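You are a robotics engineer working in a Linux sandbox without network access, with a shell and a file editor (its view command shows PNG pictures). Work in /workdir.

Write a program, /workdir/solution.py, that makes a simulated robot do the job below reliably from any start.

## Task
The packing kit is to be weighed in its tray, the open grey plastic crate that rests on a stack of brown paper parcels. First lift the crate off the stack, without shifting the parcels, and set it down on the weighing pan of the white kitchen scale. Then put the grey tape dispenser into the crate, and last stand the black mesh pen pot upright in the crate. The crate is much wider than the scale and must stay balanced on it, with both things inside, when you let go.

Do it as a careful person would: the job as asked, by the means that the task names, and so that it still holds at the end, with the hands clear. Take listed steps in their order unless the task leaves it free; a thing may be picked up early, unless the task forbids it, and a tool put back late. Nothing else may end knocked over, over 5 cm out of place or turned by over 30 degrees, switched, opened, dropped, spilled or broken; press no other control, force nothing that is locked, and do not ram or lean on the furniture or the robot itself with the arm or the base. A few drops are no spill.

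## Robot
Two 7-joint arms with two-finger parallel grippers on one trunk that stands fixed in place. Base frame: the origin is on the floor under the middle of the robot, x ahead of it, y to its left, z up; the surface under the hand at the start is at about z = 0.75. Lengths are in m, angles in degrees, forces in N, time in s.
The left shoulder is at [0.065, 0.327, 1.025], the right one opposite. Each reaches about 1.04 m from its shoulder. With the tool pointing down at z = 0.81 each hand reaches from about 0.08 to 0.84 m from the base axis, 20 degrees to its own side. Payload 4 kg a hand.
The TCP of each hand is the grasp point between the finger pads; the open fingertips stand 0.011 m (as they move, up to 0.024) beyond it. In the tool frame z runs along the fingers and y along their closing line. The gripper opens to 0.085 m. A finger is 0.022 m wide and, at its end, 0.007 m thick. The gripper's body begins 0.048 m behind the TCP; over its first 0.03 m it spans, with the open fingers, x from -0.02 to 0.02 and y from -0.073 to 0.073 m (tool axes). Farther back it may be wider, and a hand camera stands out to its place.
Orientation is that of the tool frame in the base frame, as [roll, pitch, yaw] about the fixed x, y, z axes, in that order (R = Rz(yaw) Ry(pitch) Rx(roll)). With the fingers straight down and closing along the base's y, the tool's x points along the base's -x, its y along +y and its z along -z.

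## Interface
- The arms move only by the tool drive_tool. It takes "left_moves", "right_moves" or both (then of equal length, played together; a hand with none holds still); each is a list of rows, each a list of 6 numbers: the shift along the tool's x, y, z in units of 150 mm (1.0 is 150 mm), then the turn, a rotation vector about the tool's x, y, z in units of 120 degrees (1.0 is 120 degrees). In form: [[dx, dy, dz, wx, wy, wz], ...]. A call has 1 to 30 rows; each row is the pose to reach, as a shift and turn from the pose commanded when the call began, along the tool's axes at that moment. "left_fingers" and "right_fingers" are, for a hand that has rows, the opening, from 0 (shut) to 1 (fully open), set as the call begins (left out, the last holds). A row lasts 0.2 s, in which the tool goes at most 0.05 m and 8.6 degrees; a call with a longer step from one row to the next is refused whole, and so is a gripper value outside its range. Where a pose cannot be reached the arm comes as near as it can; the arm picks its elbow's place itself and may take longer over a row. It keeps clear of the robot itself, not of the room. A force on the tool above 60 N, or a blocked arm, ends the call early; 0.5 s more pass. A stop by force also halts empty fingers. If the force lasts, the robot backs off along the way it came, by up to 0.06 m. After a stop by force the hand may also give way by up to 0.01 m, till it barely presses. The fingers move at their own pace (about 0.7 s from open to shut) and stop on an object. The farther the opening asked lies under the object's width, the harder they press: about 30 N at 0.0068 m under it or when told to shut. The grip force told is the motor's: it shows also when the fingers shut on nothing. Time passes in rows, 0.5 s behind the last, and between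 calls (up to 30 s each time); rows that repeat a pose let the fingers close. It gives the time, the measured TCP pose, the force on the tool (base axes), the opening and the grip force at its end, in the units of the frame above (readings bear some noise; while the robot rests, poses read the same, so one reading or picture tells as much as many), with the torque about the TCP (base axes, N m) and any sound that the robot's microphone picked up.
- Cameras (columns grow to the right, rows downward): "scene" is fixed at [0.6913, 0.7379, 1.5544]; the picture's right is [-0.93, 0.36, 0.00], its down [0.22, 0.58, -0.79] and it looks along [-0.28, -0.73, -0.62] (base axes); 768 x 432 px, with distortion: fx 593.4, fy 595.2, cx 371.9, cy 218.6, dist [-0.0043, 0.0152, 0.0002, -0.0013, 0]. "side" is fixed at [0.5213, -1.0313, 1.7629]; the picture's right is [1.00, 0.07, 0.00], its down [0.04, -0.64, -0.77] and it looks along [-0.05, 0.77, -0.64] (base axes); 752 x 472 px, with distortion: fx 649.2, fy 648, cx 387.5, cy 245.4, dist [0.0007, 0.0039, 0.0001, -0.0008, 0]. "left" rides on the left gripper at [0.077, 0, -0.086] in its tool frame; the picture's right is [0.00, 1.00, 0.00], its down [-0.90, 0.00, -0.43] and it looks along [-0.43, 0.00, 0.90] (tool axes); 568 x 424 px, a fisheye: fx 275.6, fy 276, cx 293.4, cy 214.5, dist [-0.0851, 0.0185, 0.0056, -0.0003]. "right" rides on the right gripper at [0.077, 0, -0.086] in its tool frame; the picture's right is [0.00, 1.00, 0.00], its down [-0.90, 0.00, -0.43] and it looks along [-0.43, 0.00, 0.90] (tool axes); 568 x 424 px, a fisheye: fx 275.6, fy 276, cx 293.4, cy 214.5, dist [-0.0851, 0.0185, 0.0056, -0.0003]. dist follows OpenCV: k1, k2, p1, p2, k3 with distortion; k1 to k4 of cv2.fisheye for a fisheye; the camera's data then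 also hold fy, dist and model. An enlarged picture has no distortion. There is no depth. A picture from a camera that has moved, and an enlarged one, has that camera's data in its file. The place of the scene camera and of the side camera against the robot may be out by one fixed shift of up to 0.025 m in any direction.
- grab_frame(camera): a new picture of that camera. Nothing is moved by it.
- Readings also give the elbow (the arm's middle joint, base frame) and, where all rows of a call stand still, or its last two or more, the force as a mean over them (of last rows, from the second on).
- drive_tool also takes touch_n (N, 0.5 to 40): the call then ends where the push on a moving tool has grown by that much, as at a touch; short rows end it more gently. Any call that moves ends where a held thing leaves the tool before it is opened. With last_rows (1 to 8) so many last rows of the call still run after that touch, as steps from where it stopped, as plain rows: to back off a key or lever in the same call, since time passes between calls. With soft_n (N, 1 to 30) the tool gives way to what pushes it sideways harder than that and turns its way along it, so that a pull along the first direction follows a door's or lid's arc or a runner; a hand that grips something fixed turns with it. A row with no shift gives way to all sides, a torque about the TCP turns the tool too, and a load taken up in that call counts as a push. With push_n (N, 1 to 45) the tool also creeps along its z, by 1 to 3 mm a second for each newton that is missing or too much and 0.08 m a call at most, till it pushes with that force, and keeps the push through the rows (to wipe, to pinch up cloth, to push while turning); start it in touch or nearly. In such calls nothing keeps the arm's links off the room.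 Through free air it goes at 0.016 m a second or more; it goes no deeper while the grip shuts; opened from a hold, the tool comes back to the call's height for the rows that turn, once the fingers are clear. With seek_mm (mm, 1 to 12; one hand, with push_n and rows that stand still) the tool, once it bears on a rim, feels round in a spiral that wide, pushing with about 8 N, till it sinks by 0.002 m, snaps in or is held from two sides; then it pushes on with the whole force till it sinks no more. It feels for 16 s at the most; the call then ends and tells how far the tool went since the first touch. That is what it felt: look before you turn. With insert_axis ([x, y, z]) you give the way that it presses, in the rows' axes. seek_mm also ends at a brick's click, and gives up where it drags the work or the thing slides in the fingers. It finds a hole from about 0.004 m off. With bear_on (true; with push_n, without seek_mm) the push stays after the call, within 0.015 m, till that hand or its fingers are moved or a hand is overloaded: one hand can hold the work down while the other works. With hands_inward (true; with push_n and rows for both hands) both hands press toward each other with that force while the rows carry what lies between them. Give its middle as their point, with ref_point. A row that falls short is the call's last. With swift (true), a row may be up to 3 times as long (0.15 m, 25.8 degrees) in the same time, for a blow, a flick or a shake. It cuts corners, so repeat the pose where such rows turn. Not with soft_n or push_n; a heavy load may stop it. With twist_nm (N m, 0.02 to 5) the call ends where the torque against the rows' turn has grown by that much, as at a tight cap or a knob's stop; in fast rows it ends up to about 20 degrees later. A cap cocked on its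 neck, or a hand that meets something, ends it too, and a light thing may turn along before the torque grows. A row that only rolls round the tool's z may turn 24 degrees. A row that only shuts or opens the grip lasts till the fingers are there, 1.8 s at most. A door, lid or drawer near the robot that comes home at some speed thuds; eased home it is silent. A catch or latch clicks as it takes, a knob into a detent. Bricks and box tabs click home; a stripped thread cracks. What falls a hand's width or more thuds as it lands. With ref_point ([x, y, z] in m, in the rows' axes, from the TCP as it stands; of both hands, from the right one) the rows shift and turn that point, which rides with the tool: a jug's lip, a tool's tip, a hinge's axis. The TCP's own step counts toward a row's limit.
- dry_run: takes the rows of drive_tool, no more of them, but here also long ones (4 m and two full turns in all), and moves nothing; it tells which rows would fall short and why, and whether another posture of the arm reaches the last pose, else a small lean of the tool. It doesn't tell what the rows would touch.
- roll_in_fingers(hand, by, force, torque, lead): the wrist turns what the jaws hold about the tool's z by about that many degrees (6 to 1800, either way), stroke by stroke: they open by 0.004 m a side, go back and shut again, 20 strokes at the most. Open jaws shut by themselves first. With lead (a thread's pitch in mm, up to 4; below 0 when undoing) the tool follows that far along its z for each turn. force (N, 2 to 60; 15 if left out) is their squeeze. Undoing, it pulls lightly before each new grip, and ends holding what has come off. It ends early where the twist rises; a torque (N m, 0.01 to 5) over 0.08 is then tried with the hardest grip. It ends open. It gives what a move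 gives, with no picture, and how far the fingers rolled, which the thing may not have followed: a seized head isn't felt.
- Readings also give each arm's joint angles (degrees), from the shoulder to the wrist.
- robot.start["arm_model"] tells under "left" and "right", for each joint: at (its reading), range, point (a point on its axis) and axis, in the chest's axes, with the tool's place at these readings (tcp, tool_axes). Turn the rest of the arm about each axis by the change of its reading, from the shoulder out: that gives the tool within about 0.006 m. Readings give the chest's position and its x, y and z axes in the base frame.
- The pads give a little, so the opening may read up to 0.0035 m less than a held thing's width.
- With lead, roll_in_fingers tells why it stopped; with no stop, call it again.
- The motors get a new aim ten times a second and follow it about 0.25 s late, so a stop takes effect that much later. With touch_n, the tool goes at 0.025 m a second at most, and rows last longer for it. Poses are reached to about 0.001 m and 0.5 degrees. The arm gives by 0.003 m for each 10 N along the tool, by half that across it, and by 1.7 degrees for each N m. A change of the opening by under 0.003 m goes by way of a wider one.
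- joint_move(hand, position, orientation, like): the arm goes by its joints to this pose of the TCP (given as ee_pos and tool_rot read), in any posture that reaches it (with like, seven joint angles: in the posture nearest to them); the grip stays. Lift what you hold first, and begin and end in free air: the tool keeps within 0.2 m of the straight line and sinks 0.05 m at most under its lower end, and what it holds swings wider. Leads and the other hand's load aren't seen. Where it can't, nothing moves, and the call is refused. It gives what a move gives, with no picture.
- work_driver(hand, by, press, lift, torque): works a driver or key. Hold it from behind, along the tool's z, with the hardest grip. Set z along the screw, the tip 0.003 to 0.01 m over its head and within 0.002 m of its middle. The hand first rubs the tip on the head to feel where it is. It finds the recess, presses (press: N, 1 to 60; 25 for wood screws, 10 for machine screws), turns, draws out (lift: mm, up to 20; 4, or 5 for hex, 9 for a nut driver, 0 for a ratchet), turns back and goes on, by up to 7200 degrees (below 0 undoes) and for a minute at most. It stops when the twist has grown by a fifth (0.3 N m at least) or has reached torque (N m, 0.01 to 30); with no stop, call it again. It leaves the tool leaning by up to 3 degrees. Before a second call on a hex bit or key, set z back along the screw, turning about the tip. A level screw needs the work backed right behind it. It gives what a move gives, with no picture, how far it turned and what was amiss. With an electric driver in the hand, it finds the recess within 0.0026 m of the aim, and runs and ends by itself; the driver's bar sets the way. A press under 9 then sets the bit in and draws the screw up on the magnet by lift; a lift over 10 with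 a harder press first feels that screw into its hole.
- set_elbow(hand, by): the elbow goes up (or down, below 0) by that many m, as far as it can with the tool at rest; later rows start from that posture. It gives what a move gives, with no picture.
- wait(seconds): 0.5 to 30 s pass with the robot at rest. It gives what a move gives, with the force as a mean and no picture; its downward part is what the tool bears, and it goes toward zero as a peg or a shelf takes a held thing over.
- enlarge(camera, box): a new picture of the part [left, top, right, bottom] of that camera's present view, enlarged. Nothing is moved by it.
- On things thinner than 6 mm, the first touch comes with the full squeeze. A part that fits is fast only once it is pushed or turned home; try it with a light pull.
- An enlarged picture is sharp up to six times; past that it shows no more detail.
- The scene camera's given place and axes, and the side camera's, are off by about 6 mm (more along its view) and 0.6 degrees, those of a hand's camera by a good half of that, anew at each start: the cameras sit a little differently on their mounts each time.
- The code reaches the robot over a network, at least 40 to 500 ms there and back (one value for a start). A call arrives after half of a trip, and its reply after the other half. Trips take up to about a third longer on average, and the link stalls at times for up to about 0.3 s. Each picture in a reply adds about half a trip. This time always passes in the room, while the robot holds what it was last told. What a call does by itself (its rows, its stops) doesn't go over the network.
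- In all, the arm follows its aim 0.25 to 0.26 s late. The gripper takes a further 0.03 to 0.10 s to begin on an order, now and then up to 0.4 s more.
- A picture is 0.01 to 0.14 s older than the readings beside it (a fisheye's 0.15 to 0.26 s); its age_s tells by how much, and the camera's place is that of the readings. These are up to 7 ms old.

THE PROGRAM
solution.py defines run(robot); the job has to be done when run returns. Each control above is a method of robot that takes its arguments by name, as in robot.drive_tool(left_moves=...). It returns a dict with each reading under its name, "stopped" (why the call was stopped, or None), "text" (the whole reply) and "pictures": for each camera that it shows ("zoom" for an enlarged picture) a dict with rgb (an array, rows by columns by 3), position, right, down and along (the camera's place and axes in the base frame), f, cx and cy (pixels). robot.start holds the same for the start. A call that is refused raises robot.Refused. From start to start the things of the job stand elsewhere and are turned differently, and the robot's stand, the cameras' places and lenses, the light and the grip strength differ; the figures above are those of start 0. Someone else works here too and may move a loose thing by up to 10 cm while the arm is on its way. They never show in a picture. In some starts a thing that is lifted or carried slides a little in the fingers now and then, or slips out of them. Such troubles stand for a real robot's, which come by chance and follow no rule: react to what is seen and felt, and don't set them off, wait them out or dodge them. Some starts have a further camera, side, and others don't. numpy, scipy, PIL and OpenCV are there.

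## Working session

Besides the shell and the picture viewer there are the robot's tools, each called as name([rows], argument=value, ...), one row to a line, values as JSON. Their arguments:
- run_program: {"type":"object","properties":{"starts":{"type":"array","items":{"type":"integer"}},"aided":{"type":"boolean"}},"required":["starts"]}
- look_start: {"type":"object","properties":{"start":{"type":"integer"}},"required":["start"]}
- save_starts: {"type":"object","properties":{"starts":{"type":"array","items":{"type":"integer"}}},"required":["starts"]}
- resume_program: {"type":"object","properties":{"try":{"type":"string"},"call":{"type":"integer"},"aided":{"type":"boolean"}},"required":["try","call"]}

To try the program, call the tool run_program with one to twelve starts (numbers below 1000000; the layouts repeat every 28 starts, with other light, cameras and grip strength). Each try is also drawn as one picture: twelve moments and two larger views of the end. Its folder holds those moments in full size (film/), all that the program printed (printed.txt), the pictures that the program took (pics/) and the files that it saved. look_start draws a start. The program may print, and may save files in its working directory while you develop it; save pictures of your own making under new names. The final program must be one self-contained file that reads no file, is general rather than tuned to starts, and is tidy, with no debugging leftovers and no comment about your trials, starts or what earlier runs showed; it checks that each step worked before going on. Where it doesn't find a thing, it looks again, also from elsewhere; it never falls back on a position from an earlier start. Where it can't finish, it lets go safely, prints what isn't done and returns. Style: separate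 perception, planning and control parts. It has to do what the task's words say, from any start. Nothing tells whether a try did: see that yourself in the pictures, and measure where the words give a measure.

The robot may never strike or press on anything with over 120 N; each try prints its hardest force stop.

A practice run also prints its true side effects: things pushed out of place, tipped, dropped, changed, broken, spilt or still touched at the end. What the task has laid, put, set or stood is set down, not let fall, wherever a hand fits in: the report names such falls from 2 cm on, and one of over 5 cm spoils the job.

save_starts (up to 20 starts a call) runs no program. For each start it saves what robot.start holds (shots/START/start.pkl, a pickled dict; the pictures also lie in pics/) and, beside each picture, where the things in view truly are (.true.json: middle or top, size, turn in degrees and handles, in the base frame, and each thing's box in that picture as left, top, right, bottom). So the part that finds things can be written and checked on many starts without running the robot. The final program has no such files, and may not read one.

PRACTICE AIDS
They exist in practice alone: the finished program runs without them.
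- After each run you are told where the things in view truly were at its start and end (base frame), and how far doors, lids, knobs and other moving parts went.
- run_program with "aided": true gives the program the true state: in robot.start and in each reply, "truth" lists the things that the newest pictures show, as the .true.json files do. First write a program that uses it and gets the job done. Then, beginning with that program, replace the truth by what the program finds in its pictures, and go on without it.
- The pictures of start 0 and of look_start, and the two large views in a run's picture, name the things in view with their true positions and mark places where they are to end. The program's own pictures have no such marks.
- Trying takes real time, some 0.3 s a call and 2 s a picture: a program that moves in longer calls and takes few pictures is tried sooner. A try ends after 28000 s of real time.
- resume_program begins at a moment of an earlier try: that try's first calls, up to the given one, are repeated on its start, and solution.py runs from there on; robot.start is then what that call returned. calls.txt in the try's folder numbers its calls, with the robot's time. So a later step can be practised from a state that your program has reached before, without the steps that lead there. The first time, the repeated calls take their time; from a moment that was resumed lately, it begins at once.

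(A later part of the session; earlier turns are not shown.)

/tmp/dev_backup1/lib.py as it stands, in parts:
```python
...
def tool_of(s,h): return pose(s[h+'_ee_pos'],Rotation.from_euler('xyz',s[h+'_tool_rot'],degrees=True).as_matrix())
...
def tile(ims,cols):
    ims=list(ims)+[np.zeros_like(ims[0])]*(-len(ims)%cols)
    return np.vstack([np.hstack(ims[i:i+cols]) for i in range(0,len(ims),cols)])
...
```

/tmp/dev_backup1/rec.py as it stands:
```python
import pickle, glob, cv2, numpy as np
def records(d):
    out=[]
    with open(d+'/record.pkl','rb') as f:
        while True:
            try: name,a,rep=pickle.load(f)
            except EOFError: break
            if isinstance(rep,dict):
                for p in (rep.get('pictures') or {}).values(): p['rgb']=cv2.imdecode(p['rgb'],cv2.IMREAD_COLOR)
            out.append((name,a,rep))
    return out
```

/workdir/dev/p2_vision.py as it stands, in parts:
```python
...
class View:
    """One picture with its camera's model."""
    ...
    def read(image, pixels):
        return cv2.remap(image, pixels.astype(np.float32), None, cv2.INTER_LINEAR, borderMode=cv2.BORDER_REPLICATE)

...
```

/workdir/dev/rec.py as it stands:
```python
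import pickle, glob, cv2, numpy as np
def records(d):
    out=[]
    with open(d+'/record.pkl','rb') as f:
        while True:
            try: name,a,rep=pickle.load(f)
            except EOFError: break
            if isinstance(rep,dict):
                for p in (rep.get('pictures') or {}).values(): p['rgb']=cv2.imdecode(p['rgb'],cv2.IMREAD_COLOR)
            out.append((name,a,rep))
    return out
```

run_program(starts=[0,9,15,16,18,25], aided=true)

```text
start 0: the program ran to its end; ended at 271 s after 111 calls; force stops 0; side effects: none; picture: runs/012_start0/film.png
truly, at the start (base frame, m): delivery crate middle [0.41, 0.25, 0.92], turned -90.0 degrees; kitchen scale pan top [0.458, -0.15, 0.768], turned -90.0 degrees; tape dispenser middle [0.324, -0.349, 0.786], turned 23.0 degrees; crate top [0.41, 0.25, 0.872], turned -90.0 degrees; pen pot middle [0.771, 0.115, 0.799], turned -28.0 degrees; wrapped pack of box blanks middle [0.41, 0.25, 0.832], turned -90.0 degrees; wrapped pack of box blanks middle [0.41, 0.25, 0.777], turned -90.0 degrees; kitchen scale tare button middle [0.354, -0.205, 0.769], slid to -0.0 (shut 0.0, open 0.002); kitchen scale middle [0.44, -0.15, 0.759], turned -90.0 degrees; top green box blank tuck flap middle [0.598, 0.313, 0.758], turned to -0.1 degrees (shut 90.0, open 0.0); green box blank tuck flap middle [0.595, 0.319, 0.754], turned to 0.0 degrees (shut 90.0, open 0.0)
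truly, at the end (base frame, m): delivery crate middle [0.507, -0.149, 0.828], turned -81.0 degrees; kitchen scale pan top [0.458, -0.15, 0.768], turned -90.0 degrees; tape dispenser middle [0.468, -0.185, 0.816], turned 75.0 degrees; crate top [0.507, -0.149, 0.78], turned -81.0 degrees; pen pot middle [0.478, -0.049, 0.829], turned -31.0 degrees; ink pad middle [0.549, -0.555, 0.757], turned -90.0 degrees; marker pen middle [0.58, -0.67, 0.759], turned -2.0 degrees
truly, parts that move: kitchen scale tare button slides from 0 (shut) to 2 (open) mm: -0 at the start, -0 to -0 on the way, -0 at the end; top green box blank tuck flap turns from 90 (shut) to 0 (open) degrees: -0.1 at the start, -0.1 to -0.1 on the way, -0.1 at the end; green box blank tuck flap turns from 90 (shut) to 0 (open) degrees: 0 at the start, 0 to 0 on the way, 0 at the end; desk fan vanes turns from 0 (shut) to 180 (open) degrees: -0 at the start, -0 to -0 on the way, -0 at the end; desk fan speed dial turns from 0 (shut) to 120 (open) degrees: 0 at the start, 0 to 0 on the way, 0 at the end; ink pad lid turns from 0 (shut) to 180 (open) degrees: 180 at the start, 180 to 180 on the way, 180 at the end; green box blank tuck flap turns from 90 (shut) to 0 (open) degrees: 0 at the start, 0 to 0 on the way, 0 at the end; green box blank tuck flap turns from 90 (shut) to 0 (open) degrees: 0 at the start, 0 to 0 on the way, 0 at the end
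The dispenser is in the crate's way and is set aside first.
Setback: the dispenser has moved.
The dispenser is in the crate's way and is set aside first.
Done: the kit stands in its crate on the scale.

start 9: the program ran to its end; ended at 304 s after 119 calls; force stops 0; side effects: pen pot tipped; picture: runs/012_start9/film.png
truly, at the start (base frame, m): delivery crate middle [0.46, 0.3, 0.92], turned -90.0 degrees; kitchen scale pan top [0.508, -0.1, 0.768], turned -90.0 degrees; tape dispenser middle [0.41, -0.52, 0.786], turned -98.0 degrees; crate top [0.46, 0.3, 0.872], turned -90.0 degrees; pen pot middle [0.685, 0.053, 0.799], turned -145.0 degrees; wrapped pack of box blanks middle [0.46, 0.3, 0.832], turned -90.0 degrees; kitchen scale tare button middle [0.404, -0.155, 0.769], slid to -0.0 (shut 0.0, open 0.002); kitchen scale middle [0.49, -0.1, 0.759], turned -90.0 degrees; wrapped pack of box blanks middle [0.46, 0.3, 0.777], turned -90.0 degrees
truly, at the end (base frame, m): delivery crate middle [0.561, -0.103, 0.828], turned -81.0 degrees; kitchen scale pan top [0.508, -0.1, 0.768], turned -90.0 degrees; tape dispenser middle [0.52, -0.139, 0.816], turned -105.0 degrees; crate top [0.561, -0.103, 0.78], turned -81.0 degrees; pen pot middle [0.689, 0.136, 0.79], turned 54.0 degrees; wrapped pack of box blanks middle [0.46, 0.3, 0.832], turned -90.0 degrees
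truly, parts that move: kitchen scale tare button slides from 0 (shut) to 2 (open) mm: -0 at the start, -0 to -0 on the way, -0 at the end; desk fan vanes turns from 0 (shut) to 180 (open) degrees: -0 at the start, -0 to -0 on the way, -0 at the end; desk fan speed dial turns from 0 (shut) to 120 (open) degrees: 0 at the start, 0 to 0 on the way, 0 at the end; top green box blank left dust flap turns from 90 (shut) to 0 (open) degrees: 0 at the start, 0 to 0 on the way, -0 at the end; top green box blank left back hook flap turns from 90 (shut) to 0 (open) degrees: -0 at the start, -0 to -0 on the way, -0 at the end; green box blank left back hook flap turns from 90 (shut) to 0 (open) degrees: -0 at the start, -0 to -0 on the way, -0 at the end; green box blank left back hook flap turns from 90 (shut) to 0 (open) degrees: -0 at the start, -0 to -0 on the way, -0 at the end; green box blank left back hook flap turns from 90 (shut) to 0 (open) degrees: -0 at the start, -0 to -0 on the way, -0 at the end
The pot is in the crate's way and is set aside first.
Setback: the held thing slipped out of the fingers.
Setback: the held thing slipped out of the fingers.
Setback: there is no way to get the pot into the crate.
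Setback: there is no way to get the pot into the crate.
Setback: there is no way to get the pot into the crate.
Setback: there is no way to get the pot into the crate.
Setback: there is no way to get the pot into the crate.
Setback: there is no way to get the pot into the crate.
Not done: the pen pot isn't seen to be stood upright in the crate.

start 15: the program ran to its end; ended at 324 s after 119 calls; force stops 0; side effects: none; picture: runs/012_start15/film.png
truly, at the start (base frame, m): delivery crate middle [0.46, 0.3, 0.92], turned -90.0 degrees; kitchen scale pan top [0.508, -0.1, 0.768], turned -90.0 degrees; tape dispenser middle [0.374, -0.541, 0.786], turned -13.0 degrees; crate top [0.46, 0.3, 0.872], turned -90.0 degrees; pen pot middle [0.703, 0.098, 0.799], turned -163.0 degrees; kitchen scale tare button middle [0.404, -0.155, 0.769], slid to -0.0 (shut 0.0, open 0.002); wrapped pack of box blanks middle [0.46, 0.3, 0.832], turned -90.0 degrees; kitchen scale middle [0.49, -0.1, 0.759], turned -90.0 degrees; wrapped pack of box blanks middle [0.46, 0.3, 0.777], turned -90.0 degrees; order card middle [0.6, -0.35, 0.75], turned -88.0 degrees; desk fan vanes middle [0.843, -0.09, 1.015], turned to -0.0 degrees (shut 0.0, open 180.0)
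truly, at the end (base frame, m): delivery crate middle [0.559, -0.101, 0.828], turned -81.0 degrees; kitchen scale pan top [0.508, -0.1, 0.768], turned -90.0 degrees; tape dispenser middle [0.534, -0.134, 0.816], turned -15.0 degrees; crate top [0.559, -0.101, 0.78], turned -81.0 degrees; pen pot middle [0.513, -0.031, 0.829], turned 77.0 degrees; wrapped pack of box blanks middle [0.46, 0.3, 0.832], turned -90.0 degrees
truly, parts that move: kitchen scale tare button slides from 0 (shut) to 2 (open) mm: -0 at the start, -0 to -0 on the way, -0 at the end; desk fan vanes turns from 0 (shut) to 180 (open) degrees: -0 at the start, -0 to -0 on the way, -0 at the end; desk fan speed dial turns from 0 (shut) to 120 (open) degrees: 0 at the start, 0 to 0 on the way, 0 at the end; top green box blank tuck flap turns from 90 (shut) to 0 (open) degrees: -0.1 at the start, -0.1 to -0.1 on the way, -0.1 at the end; ink pad lid turns from 0 (shut) to 180 (open) degrees: 180 at the start, 180 to 180 on the way, 180 at the end; top green box blank left dust flap turns from 90 (shut) to 0 (open) degrees: 0 at the start, 0 to 0 on the way, 0 at the end; top green box blank left back hook flap turns from 90 (shut) to 0 (open) degrees: -0 at the start, -0 to -0 on the way, -0 at the end; green box blank left back hook flap turns from 90 (shut) to 0 (open) degrees: -0 at the start, -0 to -0 on the way, -0 at the end
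The pot is in the crate's way and is set aside first.
Done: the kit stands in its crate on the scale.

start 16: the program ran to its end; ended at 297 s after 122 calls; force stops 0; side effects: none; picture: runs/012_start16/film.png
truly, at the start (base frame, m): delivery crate middle [0.46, 0.25, 0.92], turned -90.0 degrees; kitchen scale pan top [0.508, -0.15, 0.768], turned -90.0 degrees; tape dispenser middle [0.493, -0.41, 0.786], turned -92.0 degrees; crate top [0.46, 0.25, 0.872], turned -90.0 degrees; pen pot middle [0.7, -0.151, 0.799], turned 87.0 degrees; wrapped pack of box blanks middle [0.46, 0.25, 0.832], turned -90.0 degrees; kitchen scale tare button middle [0.404, -0.205, 0.769], slid to -0.0 (shut 0.0, open 0.002); wrapped pack of box blanks middle [0.46, 0.25, 0.777], turned -90.0 degrees; kitchen scale middle [0.49, -0.15, 0.759], turned -90.0 degrees; desk fan vanes middle [0.843, -0.14, 1.015], turned to -0.0 degrees (shut 0.0, open 180.0)
truly, at the end (base frame, m): delivery crate middle [0.559, -0.153, 0.828], turned -80.0 degrees; kitchen scale pan top [0.508, -0.15, 0.768], turned -90.0 degrees; tape dispenser middle [0.519, -0.19, 0.816], turned -90.0 degrees; crate top [0.559, -0.153, 0.78], turned -80.0 degrees; pen pot middle [0.529, -0.053, 0.829], turned 160.0 degrees; ink pad middle [0.599, -0.555, 0.757], turned -90.0 degrees
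truly, parts that move: kitchen scale tare button slides from 0 (shut) to 2 (open) mm: -0 at the start, -0 to -0 on the way, -0 at the end; desk fan vanes turns from 0 (shut) to 180 (open) degrees: -0 at the start, -0 to -0 on the way, -0 at the end; desk fan speed dial turns from 0 (shut) to 120 (open) degrees: 0 at the start, 0 to 0 on the way, 0 at the end; ink pad lid turns from 0 (shut) to 180 (open) degrees: 180 at the start, 180 to 180 on the way, 180 at the end; green box blank tuck flap turns from 90 (shut) to 0 (open) degrees: 0 at the start, 0 to 0 on the way, 0 at the end; top green box blank tuck flap turns from 90 (shut) to 0 (open) degrees: -0.1 at the start, -0.1 to -0.1 on the way, -0.1 at the end; green box blank right dust flap turns from 90 (shut) to 0 (open) degrees: -0 at the start, -0 to -0 on the way, -0 at the end; top green box blank right dust flap turns from 90 (shut) to 0 (open) degrees: -0 at the start, -0 to -0 on the way, -0 at the end
The dispenser is in the crate's way and is set aside first.
The pot is in the crate's way and is set aside first.
Done: the kit stands in its crate on the scale.

start 18: the program ran to its end; ended at 528 s after 181 calls; force stops 0; side effects: none; picture: runs/012_start18/film.png
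truly, at the start (base frame, m): delivery crate middle [0.41, 0.35, 0.92], turned -90.0 degrees; kitchen scale pan top [0.458, -0.05, 0.768], turned -90.0 degrees; tape dispenser middle [0.379, -0.359, 0.786], turned 134.0 degrees; crate top [0.41, 0.35, 0.872], turned -90.0 degrees; pen pot middle [0.621, 0.181, 0.799], turned -14.0 degrees; kitchen scale middle [0.44, -0.05, 0.759], turned -90.0 degrees; kitchen scale tare button middle [0.354, -0.105, 0.769], slid to -0.0 (shut 0.0, open 0.002); desk fan vanes middle [0.793, -0.04, 1.015], turned to -0.0 degrees (shut 0.0, open 180.0); wrapped pack of box blanks middle [0.41, 0.35, 0.832], turned -90.0 degrees; wrapped pack of box blanks middle [0.41, 0.35, 0.777], turned -90.0 degrees; order card middle [0.55, -0.3, 0.75], turned -88.0 degrees; desk fan speed dial middle [0.765, -0.04, 0.797], turned to 0.0 degrees (shut 0.0, open 120.0); desk fan middle [0.835, -0.04, 0.949], turned -90.0 degrees
truly, at the end (base frame, m): delivery crate middle [0.511, -0.051, 0.828], turned -80.0 degrees; kitchen scale pan top [0.458, -0.05, 0.768], turned -90.0 degrees; tape dispenser middle [0.473, -0.087, 0.816], turned 135.0 degrees; crate top [0.511, -0.051, 0.78], turned -80.0 degrees; pen pot middle [0.827, 0.19, 0.799], turned 110.0 degrees; wrapped pack of box blanks middle [0.41, 0.35, 0.832], turned -90.0 degrees; sponge middle [0.58, -0.67, 0.766]; wrapped pack of box blanks middle [0.41, 0.35, 0.777], turned -90.0 degrees; marker pen middle [0.58, -0.57, 0.759], turned -2.0 degrees; ink pad middle [0.549, -0.455, 0.757], turned -90.0 degrees
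truly, parts that move: kitchen scale tare button slides from 0 (shut) to 2 (open) mm: -0 at the start, -0 to -0 on the way, -0 at the end; desk fan vanes turns from 0 (shut) to 180 (open) degrees: -0 at the start, -0 to -0 on the way, -0 at the end; desk fan speed dial turns from 0 (shut) to 120 (open) degrees: 0 at the start, 0 to 0 on the way, 0 at the end; top green box blank left dust flap turns from 90 (shut) to 0 (open) degrees: 0 at the start, 0 to 0 on the way, 0 at the end; top green box blank left back hook flap turns from 90 (shut) to 0 (open) degrees: -0 at the start, -0 to -0 on the way, -0 at the end; green box blank left back hook flap turns from 90 (shut) to 0 (open) degrees: -0 at the start, -0 to -0 on the way, -0 at the end; green box blank left back hook flap turns from 90 (shut) to 0 (open) degrees: -0 at the start, -0 to -0 on the way, -0 at the end; green box blank left back hook flap turns from 90 (shut) to 0 (open) degrees: -0 at the start, -0 to -0 on the way, -0 at the end
The pot is in the crate's way and is set aside first.
Setback: the left hand fell short of its path.
Setback: the left hand fell short of its path.
Setback: the left hand fell short of its path.
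Setback: the left hand fell short of its path.
Setback: the left hand fell short of its path.
Setback: the left hand fell short of its path.
Not done: the pen pot isn't seen to be stood upright in the crate.

start 25: the program ran to its end; ended at 2080 s after 503 calls; force stops 0; side effects: stamp tipped; pen pot tipped; stamp was pushed out of place; picture: runs/012_start25/film.png
truly, at the start (base frame, m): delivery crate middle [0.46, 0.3, 0.92], turned -90.0 degrees; kitchen scale pan top [0.508, -0.1, 0.768], turned -90.0 degrees; tape dispenser middle [0.389, -0.372, 0.786], turned 78.0 degrees; crate top [0.46, 0.3, 0.872], turned -90.0 degrees; pen pot middle [0.684, 0.115, 0.799], turned 27.0 degrees; wrapped pack of box blanks middle [0.46, 0.3, 0.832], turned -90.0 degrees; kitchen scale tare button middle [0.404, -0.155, 0.769], slid to -0.0 (shut 0.0, open 0.002); kitchen scale middle [0.49, -0.1, 0.759], turned -90.0 degrees; wrapped pack of box blanks middle [0.46, 0.3, 0.777], turned -90.0 degrees; desk fan vanes middle [0.843, -0.09, 1.015], turned to -0.0 degrees (shut 0.0, open 180.0)
truly, at the end (base frame, m): delivery crate middle [0.557, -0.101, 0.828], turned -81.0 degrees; kitchen scale pan top [0.508, -0.1, 0.768], turned -90.0 degrees; tape dispenser middle [0.517, -0.137, 0.816], turned 91.0 degrees; crate top [0.557, -0.101, 0.78], turned -81.0 degrees; pen pot middle [0.655, -0.529, 0.796], turned 42.0 degrees; wrapped pack of box blanks middle [0.46, 0.3, 0.832], turned -90.0 degrees; ink pad middle [0.588, -0.526, 0.757], turned -90.0 degrees
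truly, parts that move: kitchen scale tare button slides from 0 (shut) to 2 (open) mm: -0 at the start, -0 to -0 on the way, -0 at the end; desk fan vanes turns from 0 (shut) to 180 (open) degrees: -0 at the start, -0 to -0 on the way, -0 at the end; desk fan speed dial turns from 0 (shut) to 120 (open) degrees: 0 at the start, 0 to 0 on the way, 0 at the end; ink pad lid turns from 0 (shut) to 180 (open) degrees: 180 at the start, 180 to 180 on the way, 180 at the end; top green box blank left dust flap turns from 90 (shut) to 0 (open) degrees: 0 at the start, 0 to 0 on the way, 0 at the end; top green box blank left back hook flap turns from 90 (shut) to 0 (open) degrees: -0 at the start, -0 to -0 on the way, -0 at the end; green box blank left back hook flap turns from 90 (shut) to 0 (open) degrees: -0 at the start, -0 to -0 on the way, -0 at the end; green box blank left back hook flap turns from 90 (shut) to 0 (open) degrees: -0 at the start, -0 to -0 on the way, -0 at the end
The dispenser is in the crate's way and is set aside first.
The pot is in the crate's way and is set aside first.
Setback: the held thing slipped out of the fingers.
Setback: the left hand fell short of its path.
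Setback: the pot isn't seen where it was.
Setback: the pot is nowhere to be seen.
Setback: the left hand fell short of its path.
Setback: the pot is nowhere to be seen.
Setback: the pot is nowhere to be seen.
Setback: the pot is nowhere to be seen.
Setback: the pot is nowhere to be seen.
Setback: the pot is nowhere to be seen.
Not done: the pen pot isn't seen to be stood upright in the crate.
```

```bash
cd /workdir; grep -v "recognise\|track\|weigh" runs/012_start9/log.txt | cut -c1-190 | sed -n 22,140p
```

```text
[  6   12.7]   spot dispenser -> True 11.0s
[  6   12.7]  find pot
[  6   12.7]   spot pot -> True 5.5s
[  6   12.7] THINGS {'crate': '(0.4606,0.3000,0.8600 y0.1 t0.0)', 'scale': '(0.4909,-0.0998,0.7500 y-0.1 t0.0)', 'stack': '(0.4602,0.3009,0.7500 y0.5 t0.0)', 'fan': '(0.8808,-0.0901,0.7500 y
[  6   12.7] move_crate 
[  6   12.7]  plan_berth  -> (0.5629,-0.0979,0.7680 y9.0 t0.0) 
[  6   12.7]  is_in_the_way dispenser (0.5629,-0.0979,0.7680 y9.0 t0.0) -> False 
[  6   12.7]  is_in_the_way pot (0.5629,-0.0979,0.7680 y9.0 t0.0) -> True 
[  6   12.7]  set_aside pot (0.5629,-0.0979,0.7680 y9.0 t0.0)
[  6   12.7]   transfer pot
[  6   12.7]    rest right
[  9   42.0]    take pot
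[ 11   50.4]     look left
[ 12   50.4]     confirm <view left 12> pot -> None 
[ 12   50.4]     grip pot
[ 14   56.4]      look left
[ 15   56.4]      is_still_there <view left 15> pot -> True 
[ 16   58.5]    set_down (0.8200,0.1500,0.7500 y-30.0 t0.0)
[ 16   58.5]     bring_thing (0.8200,0.1500,0.7500 y-30.0 t0.0)
[ 17   63.5]     lower (0.8200,0.1500,0.7500 y-30.0 t0.0)
[ 19   71.7]      ! stopped in row 8 (left hand): the force on the tool changed by as much as was asked; the c []
[ 20   72.8]     let_go 
[ 22   76.9]    look left
[ 23   76.9]        TRUE pen pot [0.822, 0.146, 0.799] 179.0 0
[ 23   76.9]    confirm <view left 23> pot -> None 
[ 23   76.9] move_crate 
[ 23   76.9]  plan_berth  -> (0.5629,-0.0979,0.7680 y9.0 t0.0) 
[ 23   76.9]  is_in_the_way dispenser (0.5629,-0.0979,0.7680 y9.0 t0.0) -> False 
[ 23   76.9]  is_in_the_way pot (0.5629,-0.0979,0.7680 y9.0 t0.0) -> False 
[ 24   76.9]  take crate
[ 27   88.8]   look left
[ 28   88.8]   look right
[ 29   88.8]   confirm <view left 28> crate -> None 1.0s
[ 29   88.8]   confirm <view right 29> scale -> None 
[ 29   88.8]   grip crate
[ 31   95.2]    look left
[ 32   95.2]    is_still_there <view left 32> crate -> True 
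[ 33   97.3]  set_down (0.5629,-0.0979,0.7680 y9.0 t0.0)
[ 33   97.3]   bring_crate (0.5629,-0.0979,0.7680 y9.0 t0.0)
[ 34   99.7]    look right
[ 35   99.7]        TRUE delivery crate [0.459, 0.303, 0.943] -90.0 3
[ 35   99.7]    confirm <view right 35> scale -> None 
[ 36  103.5]    look right
[ 37  103.5]        TRUE delivery crate [0.512, 0.1, 0.95] -85.0 1
[ 38  106.5]    look right
[ 39  106.5]        TRUE delivery crate [0.56, -0.101, 0.953] -81.0 1
[ 40  107.8]   lower (0.5629,-0.0979,0.7680 y9.0 t0.0)
[ 41  112.5]    ! stopped in row 20 (left hand): the force on the tool changed by as much as was asked; the  []
[ 50  125.0]    ! stopped in row 16 (right hand): the force on the tool changed by as much as was asked; the []
[ 55  130.4]   let_go 
[ 57  134.1]  inspect 
[ 57  134.1]   rest left
[ 59  139.3]   look_at right
[ 62  145.1]    look right
[ 63  145.1]        TRUE delivery crate [0.561, -0.103, 0.828] -81.0 0
[ 63  145.1]   confirm <view right 63> scale -> None 
[ 63  145.1]   look_at right
[ 65  148.3]    look right
[ 66  148.3]   confirm <view right 66> crate -> None 
[ 66  148.3]  THINGS {'crate': '(0.5615,-0.1011,0.7680 y9.3 t0.0)', 'scale': '(0.4909,-0.0998,0.7500 y-0.1 t0.0)', 'stack': '(0.4602,0.3009,0.7500 y0.5 t0.0)', 'fan': '(0.8808,-0.0901,0.7500
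[ 66  148.3] pack dispenser
[ 66  148.3]  transfer dispenser
[ 66  148.3]   rest left
[ 67  148.3]   take dispenser
[ 68  155.8]    look right
[ 69  155.8]    confirm <view right 69> dispenser -> None 
[ 69  155.8]    grip dispenser
[ 71  161.9]     look right
[ 72  161.9]     is_still_there <view right 72> dispenser -> True 
[ 73  164.0]   set_down (0.5220,-0.1380,0.7800 y-90.0 t0.0)
[ 73  164.0]    bring_thing (0.5220,-0.1380,0.7800 y-90.0 t0.0)
[ 74  167.1]     ! stopped in row 13 (right hand): the held thing left the tool; the commanded pose is now th []
[ 74  167.1]    bring_thing  RAISED Slip('the held thing slipped out of the fingers')
[ 74  167.1]   set_down  RAISED Slip('the held thing slipped out of the fingers')
[ 74  167.1]  transfer  RAISED Slip('the held thing slipped out of the fingers')
[ 74  167.1] pack  RAISED Slip('the held thing slipped out of the fingers')
[ 74  167.1] let_go 
[ 76  171.2] find dispenser
[ 76  171.2]  spot dispenser -> False 
[ 76  171.2]  look_at 
[ 76  171.2]   rest left
[ 79  175.7]   look right
[ 80  175.7]       TRUE tape dispenser [0.413, -0.519, 0.786] -99.0 0
[ 80  175.7]  spot dispenser -> True 4.6s
[ 80  175.7] pack dispenser
[ 80  175.7]  transfer dispenser
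[ 80  175.7]   rest left
[ 81  175.7]   take dispenser
[ 82  184.7]    look right
[ 83  184.7]    confirm <view right 83> dispenser -> None 
[ 83  184.7]    grip dispenser
[ 85  190.8]     look right
[ 86  190.8]     is_still_there <view right 86> dispenser -> True 
[ 87  192.9]   set_down (0.5220,-0.1380,0.7800 y-105.0 t0.0)
[ 87  192.9]    bring_thing (0.5220,-0.1380,0.7800 y-105.0 t0.0)
[ 89  202.2]    lower (0.5220,-0.1380,0.7800 y-105.0 t0.0)
[ 91  210.8]     ! stopped in row 9 (right hand): the force on the tool changed by as much as was asked; the  []
[ 94  214.2]    let_go 
[ 96  219.2]   look right
[ 97  219.2]       TRUE tape dispenser [0.52, -0.139, 0.816] -105.0 0
[ 97  219.2]   confirm <view right 97> dispenser -> None 
[ 97  219.2] pack pot
[ 97  219.2]  transfer pot
[ 97  219.2]   rest right
[100  226.5]   take pot
[102  234.1]    look left
[103  234.1]    confirm <view left 103> pot -> None 
[103  234.1]    grip pot
[105  240.1]     look left
[106  240.1]     is_still_there <view left 106> pot -> True 
[107  242.2]   set_down (0.5445,0.0025,0.7800 y-60.0 t0.0)
[107  242.2]    bring_thing (0.5445,0.0025,0.7800 y-60.0 t0.0)
[108  245.2]     ! stopped in row 12 (left hand): the held thing left the tool; the commanded pose is now the []
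[108  245.2]    bring_thing  RAISED Slip('the held thing slipped out of the fingers')
[108  245.2]   set_down  RAISED Slip('the held thing slipped out of the fingers')
[108  245.2]  transfer  RAISED Slip('the held thing slipped out of the fingers')
[108  245.2] pack  RAISED Slip('the held thing slipped out of the fingers')
[108  245.2] let_go 
[110  249.2] find pot
```

View /workdir/runs/012_start9/film.png

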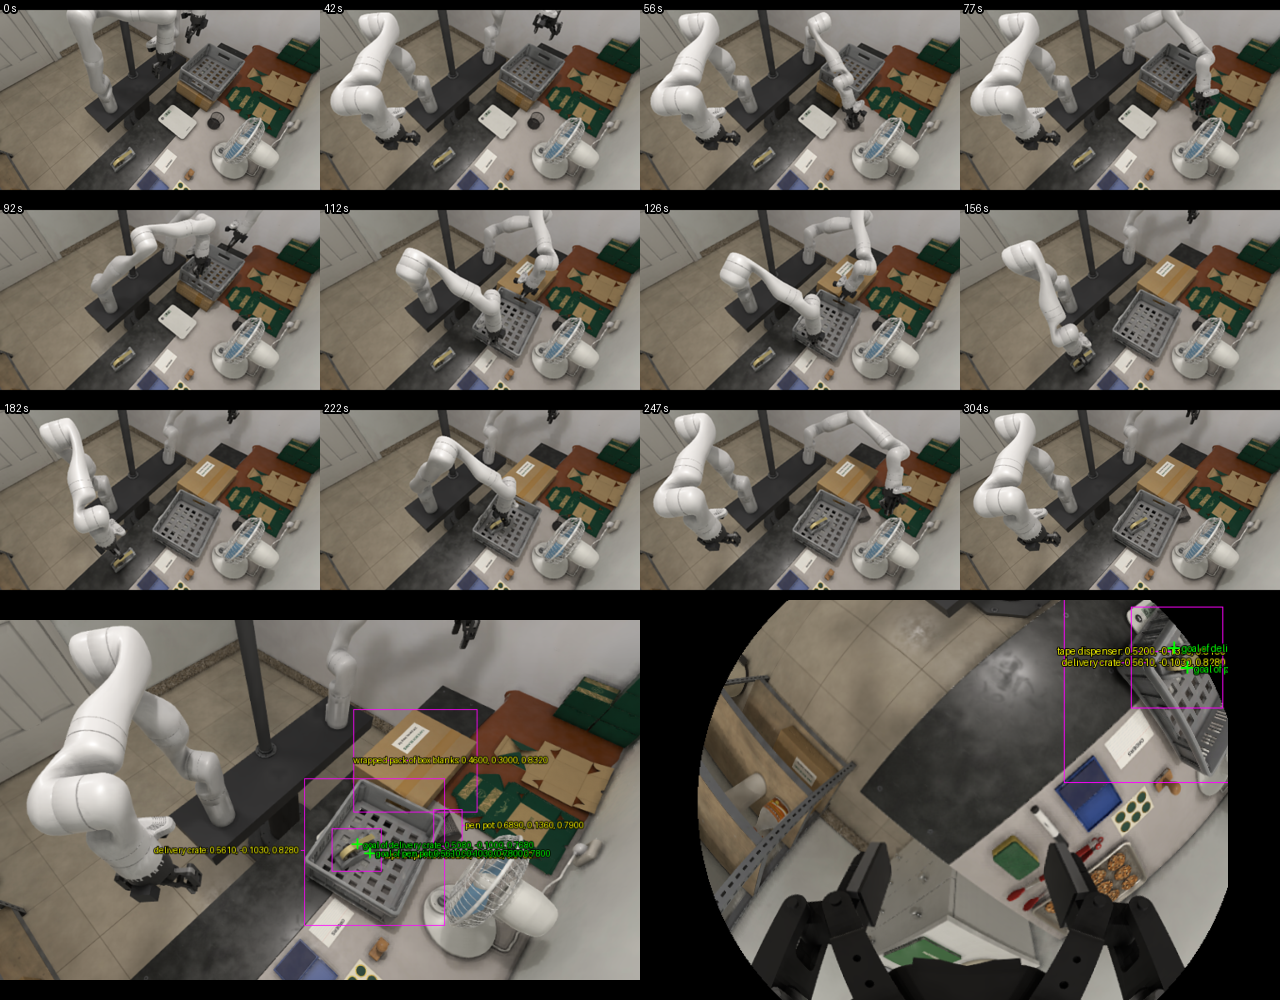

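```bash
cd /workdir; cat dev/calls.py; python3 dev/calls.py 012_start9 73 74 right;  python3 dev/calls.py 012_start9 107 108 left; grep -v "recognise\|track\|weigh" runs/012_start9/log.txt | cut -c1-190 | sed -n 140,160p; echo; grep -n "RAISED\|TRUE pen\|set_down\|! " runs/012_start18/log.txt | cut -c1-200 | sed -n 1,36p
```

```text
import sys
exec(open('/workdir/dev/rec.py').read())
R=records('/workdir/runs/'+sys.argv[1]); hands=sys.argv[4:] or ('left','right')
for n in range(int(sys.argv[2]),min(len(R),int(sys.argv[3])+1)):
    name,a,r=R[n]
    if isinstance(r,dict) and 'left_ee_pos' in r:
        print(n,name,[(k,len(v) if isinstance(v,list) else v) for k,v in a.items()],(r['stopped'] or '')[:40])
        for h in hands: print('    ',h[0],r[h+'_ee_pos'],r[h+'_tool_rot'],'F',r[h+'_contact_force'],'T',r[h+'_ft_torque'],r[h+'_width'])
73 drive_tool [('right_moves', 5), ('right_fingers', 0.0)] 
     r [0.4104, -0.5191, 0.7812] [-179.8, 0.2, 81.7] F [-3.7, -0.3, 0.9] T [0.23, -0.1, 0.17] 0.058
74 drive_tool [('right_moves', 28)] stopped in row 13 (right hand): the held
     r [0.4102, -0.5193, 0.9331] [179.8, 0.3, 81.8] F [0.2, 1.3, -0.2] T [-0.02, 0.03, 0.0] 0.0002
107 drive_tool [('left_moves', 5), ('left_fingers', 0.0)] 
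     l [0.7982, 0.1158, 0.8439] [179.4, -30.2, -33.9] F [0.1, -0.7, 0.7] T [-0.04, 0.07, -0.02] 0.0078
108 drive_tool [('left_moves', 30)] stopped in row 12 (left hand): the held 
     l [0.7976, 0.1173, 0.9828] [179.7, -30.3, -34.0] F [-1.7, 0.0, 0.6] T [-0.01, 0.0, 0.0] 0.0001
[110  249.2] find pot
[110  249.2]  spot pot -> False 
[110  249.2]  look_at 
[110  249.2]   rest right
[113  254.0]   look left
[114  254.0]       TRUE pen pot [0.689, 0.136, 0.79] 54.0 90
[114  254.0]  spot pot -> False 20.2s
[114  254.0]  look_at 
[114  254.0]   rest right
[116  279.9]   look left
[117  279.9]  spot pot -> True 19.1s
[117  279.9] pack pot
[117  279.9]  transfer pot
[117  279.9] pack  RAISED Stuck('there is no way to get the pot into the crate')
[117  279.9] withdraw 
[117  279.9]  rest left
[119  304.2]  rest right
[119  304.2] pack pot
[119  304.2]  transfer pot
[119  304.2] pack  RAISED Stuck('there is no way to get the pot into the crate')
[119  304.2] withdraw 

4:[  0    0.0]    TRUE pen pot [0.621, 0.181, 0.799] -14.0 0
61:[ 16   61.2]    set_down (0.8050,0.1800,0.7500 y90.0 t0.0)
64:[ 20   82.7]      ! stopped in row 9 (left hand): the force on the tool changed by as much as was asked; the c []
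68:[ 24   88.6]        TRUE pen pot [0.807, 0.184, 0.799] 82.0 0
88:[ 34  113.6]  set_down (0.5139,-0.0480,0.7680 y10.0 t0.0)
103:[ 43  134.9]    ! stopped in row 8 (right hand): the force on the tool changed by as much as was asked; the  []
132:[ 64  177.9]   set_down (0.4742,-0.0870,0.7800 y135.0 t0.0)
135:[ 67  193.6]     ! stopped in row 8 (right hand): the force on the tool changed by as much as was asked; the  []
157:[ 85  232.4]   set_down (0.4828,0.0364,0.7800 y150.0 t0.0)
159:[ 87  242.2]    bring_thing  RAISED Setback('the left hand fell short of its path')
160:[ 87  242.2]   set_down  RAISED Setback('the left hand fell short of its path')
161:[ 87  242.2]   set_down (0.8089,0.1837,0.7500 y94.2 t0.0)
164:[ 91  259.2]     ! stopped in row 8 (left hand): the force on the tool changed by as much as was asked; the c []
167:[ 94  265.3]  transfer  RAISED Setback('the left hand fell short of its path')
168:[ 94  265.3] pack  RAISED Setback('the left hand fell short of its path')
174:[ 98  275.3]        TRUE pen pot [0.81, 0.185, 0.799] 86.0 0
181:[102  285.1]   set_down (0.4828,0.0364,0.7800 y180.0 t0.0)
183:[104  295.2]    bring_thing  RAISED Setback('the left hand fell short of its path')
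184:[104  295.2]   set_down  RAISED Setback('the left hand fell short of its path')
185:[104  295.2]   set_down (0.8111,0.1844,0.7500 y90.5 t0.0)
188:[108  313.8]     ! stopped in row 9 (left hand): the force on the tool changed by as much as was asked; the c []
191:[111  319.7]  transfer  RAISED Setback('the left hand fell short of its path')
192:[111  319.7] pack  RAISED Setback('the left hand fell short of its path')
198:[115  325.8]        TRUE pen pot [0.814, 0.185, 0.799] 92.0 0
205:[119  335.4]   set_down (0.4828,0.0364,0.7800 y180.0 t0.0)
207:[121  346.1]    bring_thing  RAISED Setback('the left hand fell short of its path')
208:[121  346.1]   set_down  RAISED Setback('the left hand fell short of its path')
209:[121  346.1]   set_down (0.8155,0.1845,0.7500 y86.8 t0.0)
212:[125  364.8]     ! stopped in row 9 (left hand): the force on the tool changed by as much as was asked; the c []
215:[128  371.0]  transfer  RAISED Setback('the left hand fell short of its path')
216:[128  371.0] pack  RAISED Setback('the left hand fell short of its path')
222:[132  377.2]        TRUE pen pot [0.817, 0.186, 0.799] 94.0 0
229:[136  386.9]   set_down (0.4828,0.0364,0.7800 y180.0 t0.0)
231:[138  397.7]    bring_thing  RAISED Setback('the left hand fell short of its path')
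232:[138  397.7]   set_down  RAISED Setback('the left hand fell short of its path')
233:[138  397.7]   set_down (0.8184,0.1851,0.7500 y90.7 t0.0)
```

```bash
cd /workdir; grep -v "recognise\|track\|weigh" runs/012_start25/log.txt | cut -c1-170 | grep -n "set_aside\|set_down\|TRUE pen\|RAISED\|! \|pack\|find\|spot pot -> True" | sed -n 1,60p
```

```text
4:[  0    0.0]    TRUE pen pot [0.684, 0.115, 0.799] 27.0 0
6:[  0    0.0]  find crate
8:[  0    0.0]  find scale
14:[  6   13.2]  find stack
19:[  6   13.2]  find fan
21:[  6   13.2]  find dispenser
23:[  6   13.2]  find pot
24:[  6   13.2]   spot pot -> True 5.7s
29:[  6   13.2]  set_aside dispenser (0.5604,-0.0981,0.7680 y9.0 t0.0)
38:[ 15   54.0]    set_down (0.4750,-0.5100,0.7500 y90.0 t0.0)
41:[ 18   67.7]      ! stopped in row 7 (right hand): the force on the tool changed by as much as was asked; the  []
50:[ 26   79.6]  set_aside pot (0.5604,-0.0981,0.7680 y9.0 t0.0)
59:[ 34  101.0]    set_down (0.9100,-0.3000,0.7500 y-60.0 t0.0)
61:[ 36  114.5]      ! stopped in row 28 (right hand): the held thing left the tool; the commanded pose is now th ['heard: thud']
62:[ 36  114.5]     bring_thing  RAISED Slip('the held thing slipped out of the fingers')
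63:[ 36  114.5]    set_down  RAISED Slip('the held thing slipped out of the fingers')
64:[ 36  114.5]   transfer  RAISED Slip('the held thing slipped out of the fingers')
65:[ 36  114.5]  set_aside  RAISED Slip('the held thing slipped out of the fingers')
66:[ 36  114.5] move_crate  RAISED Slip('the held thing slipped out of the fingers')
68:[ 38  118.9] find pot
73:[ 42  124.7]       TRUE pen pot [0.655, -0.529, 0.796] 42.0 84
85:[ 52  190.4]   rest  RAISED Setback('the left hand fell short of its path')
86:[ 52  190.4]  look_at  RAISED Setback('the left hand fell short of its path')
87:[ 52  190.4] find  RAISED Setback('the left hand fell short of its path')
88:[ 52  190.4] find pot
105:[ 68  265.2]  spot pot -> True 14.2s
118:[ 77  296.5]  set_down (0.5604,-0.0981,0.7680 y9.0 t0.0)
128:[ 86  316.3]    ! stopped in row 6 (left hand): the force on the tool changed by as much as was asked; the c []
129:[ 95  328.1]    ! stopped in row 5 (left hand): the force on the tool changed by as much as was asked; the c []
141:[111  354.9] pack dispenser
150:[118  371.2]   set_down (0.5162,-0.1352,0.7800 y90.0 t0.0)
153:[122  387.9]     ! stopped in row 8 (right hand): the force on the tool changed by as much as was asked; the  []
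158:[128  397.1] pack pot
163:[132  407.7]    confirm <view right 132> pot RAISED Setback("the pot isn't seen where it was")
164:[132  407.7]   take  RAISED Setback("the pot isn't seen where it was")
165:[132  407.7]  transfer  RAISED Setback("the pot isn't seen where it was")
166:[132  407.7] pack  RAISED Setback("the pot isn't seen where it was")
167:[132  407.7] find pot
225:[190  654.0] find  RAISED Setback('the pot is nowhere to be seen')
226:[190  654.0] find pot
266:[227  817.7]  look_at  RAISED Setback('the left hand fell short of its path')
267:[227  817.7] find  RAISED Setback('the left hand fell short of its path')
268:[227  817.7] find pot
326:[281 1067.8] find  RAISED Setback('the pot is nowhere to be seen')
327:[281 1067.8] find pot
385:[335 1301.2] find  RAISED Setback('the pot is nowhere to be seen')
386:[335 1301.2] find pot
444:[389 1541.8] find  RAISED Setback('the pot is nowhere to be seen')
445:[389 1541.8] find pot
503:[447 1805.2] find  RAISED Setback('the pot is nowhere to be seen')
504:[447 1805.2] find pot
562:[501 2074.8] find  RAISED Setback('the pot is nowhere to be seen')
```

```bash
cd /workdir; python3 dev/calls.py 012_start18 76 88 left; python3 - <<'E'
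exec(open('/workdir/dev/rec.py').read())
R=records('/workdir/runs/012_start18')
for n in (84,85,86,87):
    print(n,R[n][2].get('left_joint angles'),R[n][2].get('left_elbow'))
print(R[87][2]['text'][:600])
for n in range(74,82):
    if R[n][0]=='dry_run': print(n,R[n][2]['text'][:400])
print([ (a,r) for a,r in zip(R[0][2]['arm_model']['left']['at'],R[0][2]['arm_model']['left']['range'])])
R=records('/workdir/runs/012_start25')
for n in (50,51,52,226,227):
    print(n,R[n][0],R[n][2].get('left_ee_pos'),R[n][2].get('left_tool_rot'),R[n][2].get('left_joint angles'),R[n][2].get('left_elbow'), R[n][2]['text'][:200] if n in (52,227) else '')
E
```

```text
77 drive_tool [('right_moves', 23)] 
     l [0.3571, 0.6001, 1.1285] [-179.9, 0.1, -134.8] F [-0.3, -0.2, 0.8] T [0.02, 0.01, 0.0] 0.0302
79 drive_tool [('left_moves', 5), ('left_fingers', 0.47058823529411764)] 
     l [0.3571, 0.6001, 1.1284] [-179.9, 0.1, -134.8] F [0.1, 0.0, -0.6] T [0.02, 0.02, -0.01] 0.0409
80 drive_tool [('left_moves', 24)] 
     l [0.7538, 0.1952, 0.9091] [-179.9, 29.9, -150.4] F [-0.2, 0.2, 0.3] T [0.0, -0.02, 0.01] 0.0406
82 drive_tool [('left_moves', 4)] 
     l [0.7538, 0.1929, 0.9097] [180.0, 30.3, -145.8] F [0.2, -1.2, 0.0] T [0.0, 0.0, 0.02] 0.0406
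83 drive_tool [('left_moves', 18), ('touch_n', 5.0)] 
     l [0.7859, 0.213, 0.8444] [-179.9, 29.8, -145.8] F [0.2, -0.1, -0.2] T [0.04, 0.03, 0.05] 0.0406
85 drive_tool [('left_moves', 5), ('left_fingers', 0.0)] 
     l [0.7859, 0.2132, 0.8446] [-180.0, 29.8, -145.9] F [0.2, 0.5, 0.2] T [0.07, 0.08, -0.01] 0.0076
86 drive_tool [('left_moves', 28)] 
     l [0.6116, 0.1345, 1.1293] [-179.8, 26.7, -119.3] F [0.0, -0.1, -2.1] T [-0.01, 0.04, 0.03] 0.0076
87 drive_tool [('left_moves', 22)] 
     l [0.4663, 0.0473, 1.1321] [179.5, 28.7, -94.6] F [-0.2, 0.9, -0.3] T [0.03, 0.05, -0.02] 0.0076
88 drive_tool [('left_moves', 28)] 
     l [0.7841, 0.213, 0.9937] [-179.4, 30.0, -145.5] F [-1.0, -0.8, -1.3] T [0.02, 0.06, 0.02] 0.0076
84 None None
85 [3.6, 62.4, -38.3, 59.2, 68.2, 63.1, 94.2] [0.4327, 0.3129, 1.2237]
86 [20.7, 43.6, -39.6, 39.0, 54.0, 108.5, 81.8] [0.3306, 0.2367, 1.3316]
87 [60.8, 43.7, 43.7, 38.2, -2.0, 117.7, 70.2] [0.2114, 0.0791, 1.327]
time_s: 242.2
left_ee_pos: [0.4663, 0.0473, 1.1321]
left_tool_rot: [179.5, 28.7, -94.6]
left_contact_force: [-0.2, 0.9, -0.3]
left_ft_torque: [0.03, 0.05, -0.02]
left_width: 0.0076
left_grip_force: 41.0
left_joint angles: [60.8, 43.7, 43.7, 38.2, -2.0, 117.7, 70.2]
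left_elbow: [0.2114, 0.0791, 1.327]
left hand out of reach, approached as far as the arm can: row 8 (row 8: joint 6 at its end (1 is at the shoulder); short by 0.024 m and 4.0 degrees)
right_ee_pos: [0.36, -0.5985, 1.132]
right_tool_rot: [-179.8, 0.1, 135.2]
right_contact_force: [-0.6, 0.4, -0.2]
right_ft_torque: [-0.01, -0.06, 0.01
76 every row is in reach
78 every row is in reach
[(-46.74, [-175.0, 175.0]), (15.12, [-126.0, 126.0]), (-80.0, [-175.0, 175.0]), (79.22, [2.0, 145.0]), (15.02, [-175.0, 175.0]), (97.73, [-117.0, 117.0]), (149.17, [-175.0, 175.0])]
50 grab_frame None None None None 
51 dry_run None None None None 
52 drive_tool [0.3599, 0.61, 1.1293] [180.0, 0.2, -135.5] [-53.0, 13.7, -13.3, 75.8, 3.2, 90.6, 175.6] [0.1174, 0.412, 1.4341] time_s: 190.4
left_ee_pos: [0.3599, 0.61, 1.1293]
left_tool_rot: [180.0, 0.2, -135.5]
left_contact_force: [-0.5, 0.1, 0.8]
left_mean force: [-0.12, 0.3, -0.03]
left_ft_torque: [0.02, -0.02, -0.03]
lef
226 dry_run None None None None 
227 drive_tool [0.6455, 0.3008, 1.1112] [-171.8, 12.6, -149.1] [-23.8, 37.1, -59.1, 59.6, 37.1, 83.9, 125.6] [0.2841, 0.4393, 1.3627] time_s: 817.7
left_ee_pos: [0.6455, 0.3008, 1.1112]
left_tool_rot: [-171.8, 12.6, -149.1]
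left_contact_force: [1.2, -0.3, -1.0]
left_mean force: [0.2, 0.17, 0.21]
left_ft_torque: [0.0, -0.01, -0.02]
l
```

```bash
cd /workdir; python3 - <<'E'
exec(open('/workdir/dev/lib.py').read())
import itertools
def few_views(d,calls):
    V=[]; last=None
    for n,(name,a,rep) in enumerate(records(d)):
        if not isinstance(rep,dict): continue
        if 'left_ee_pos' in rep: last=rep
        if name=='grab_frame' and n in calls:
            for h,p in rep['pictures'].items():
                v=View(h,p,tool_of(last,h),last[h+'_width']); v.call=n; V.append(v)
    return V
V=few_views('/workdir/runs/012_start25',range(38,50))+few_views('/workdir/runs/012_start9',range(110,119))
print([v.call for v in V])
cv2.imwrite('/workdir/dev/s1.png',tile([v.picture['rgb'][...,::-1] for v in V[:2]+V[-2:]],2))
E
```

```text
[42, 45, 114, 117]
```

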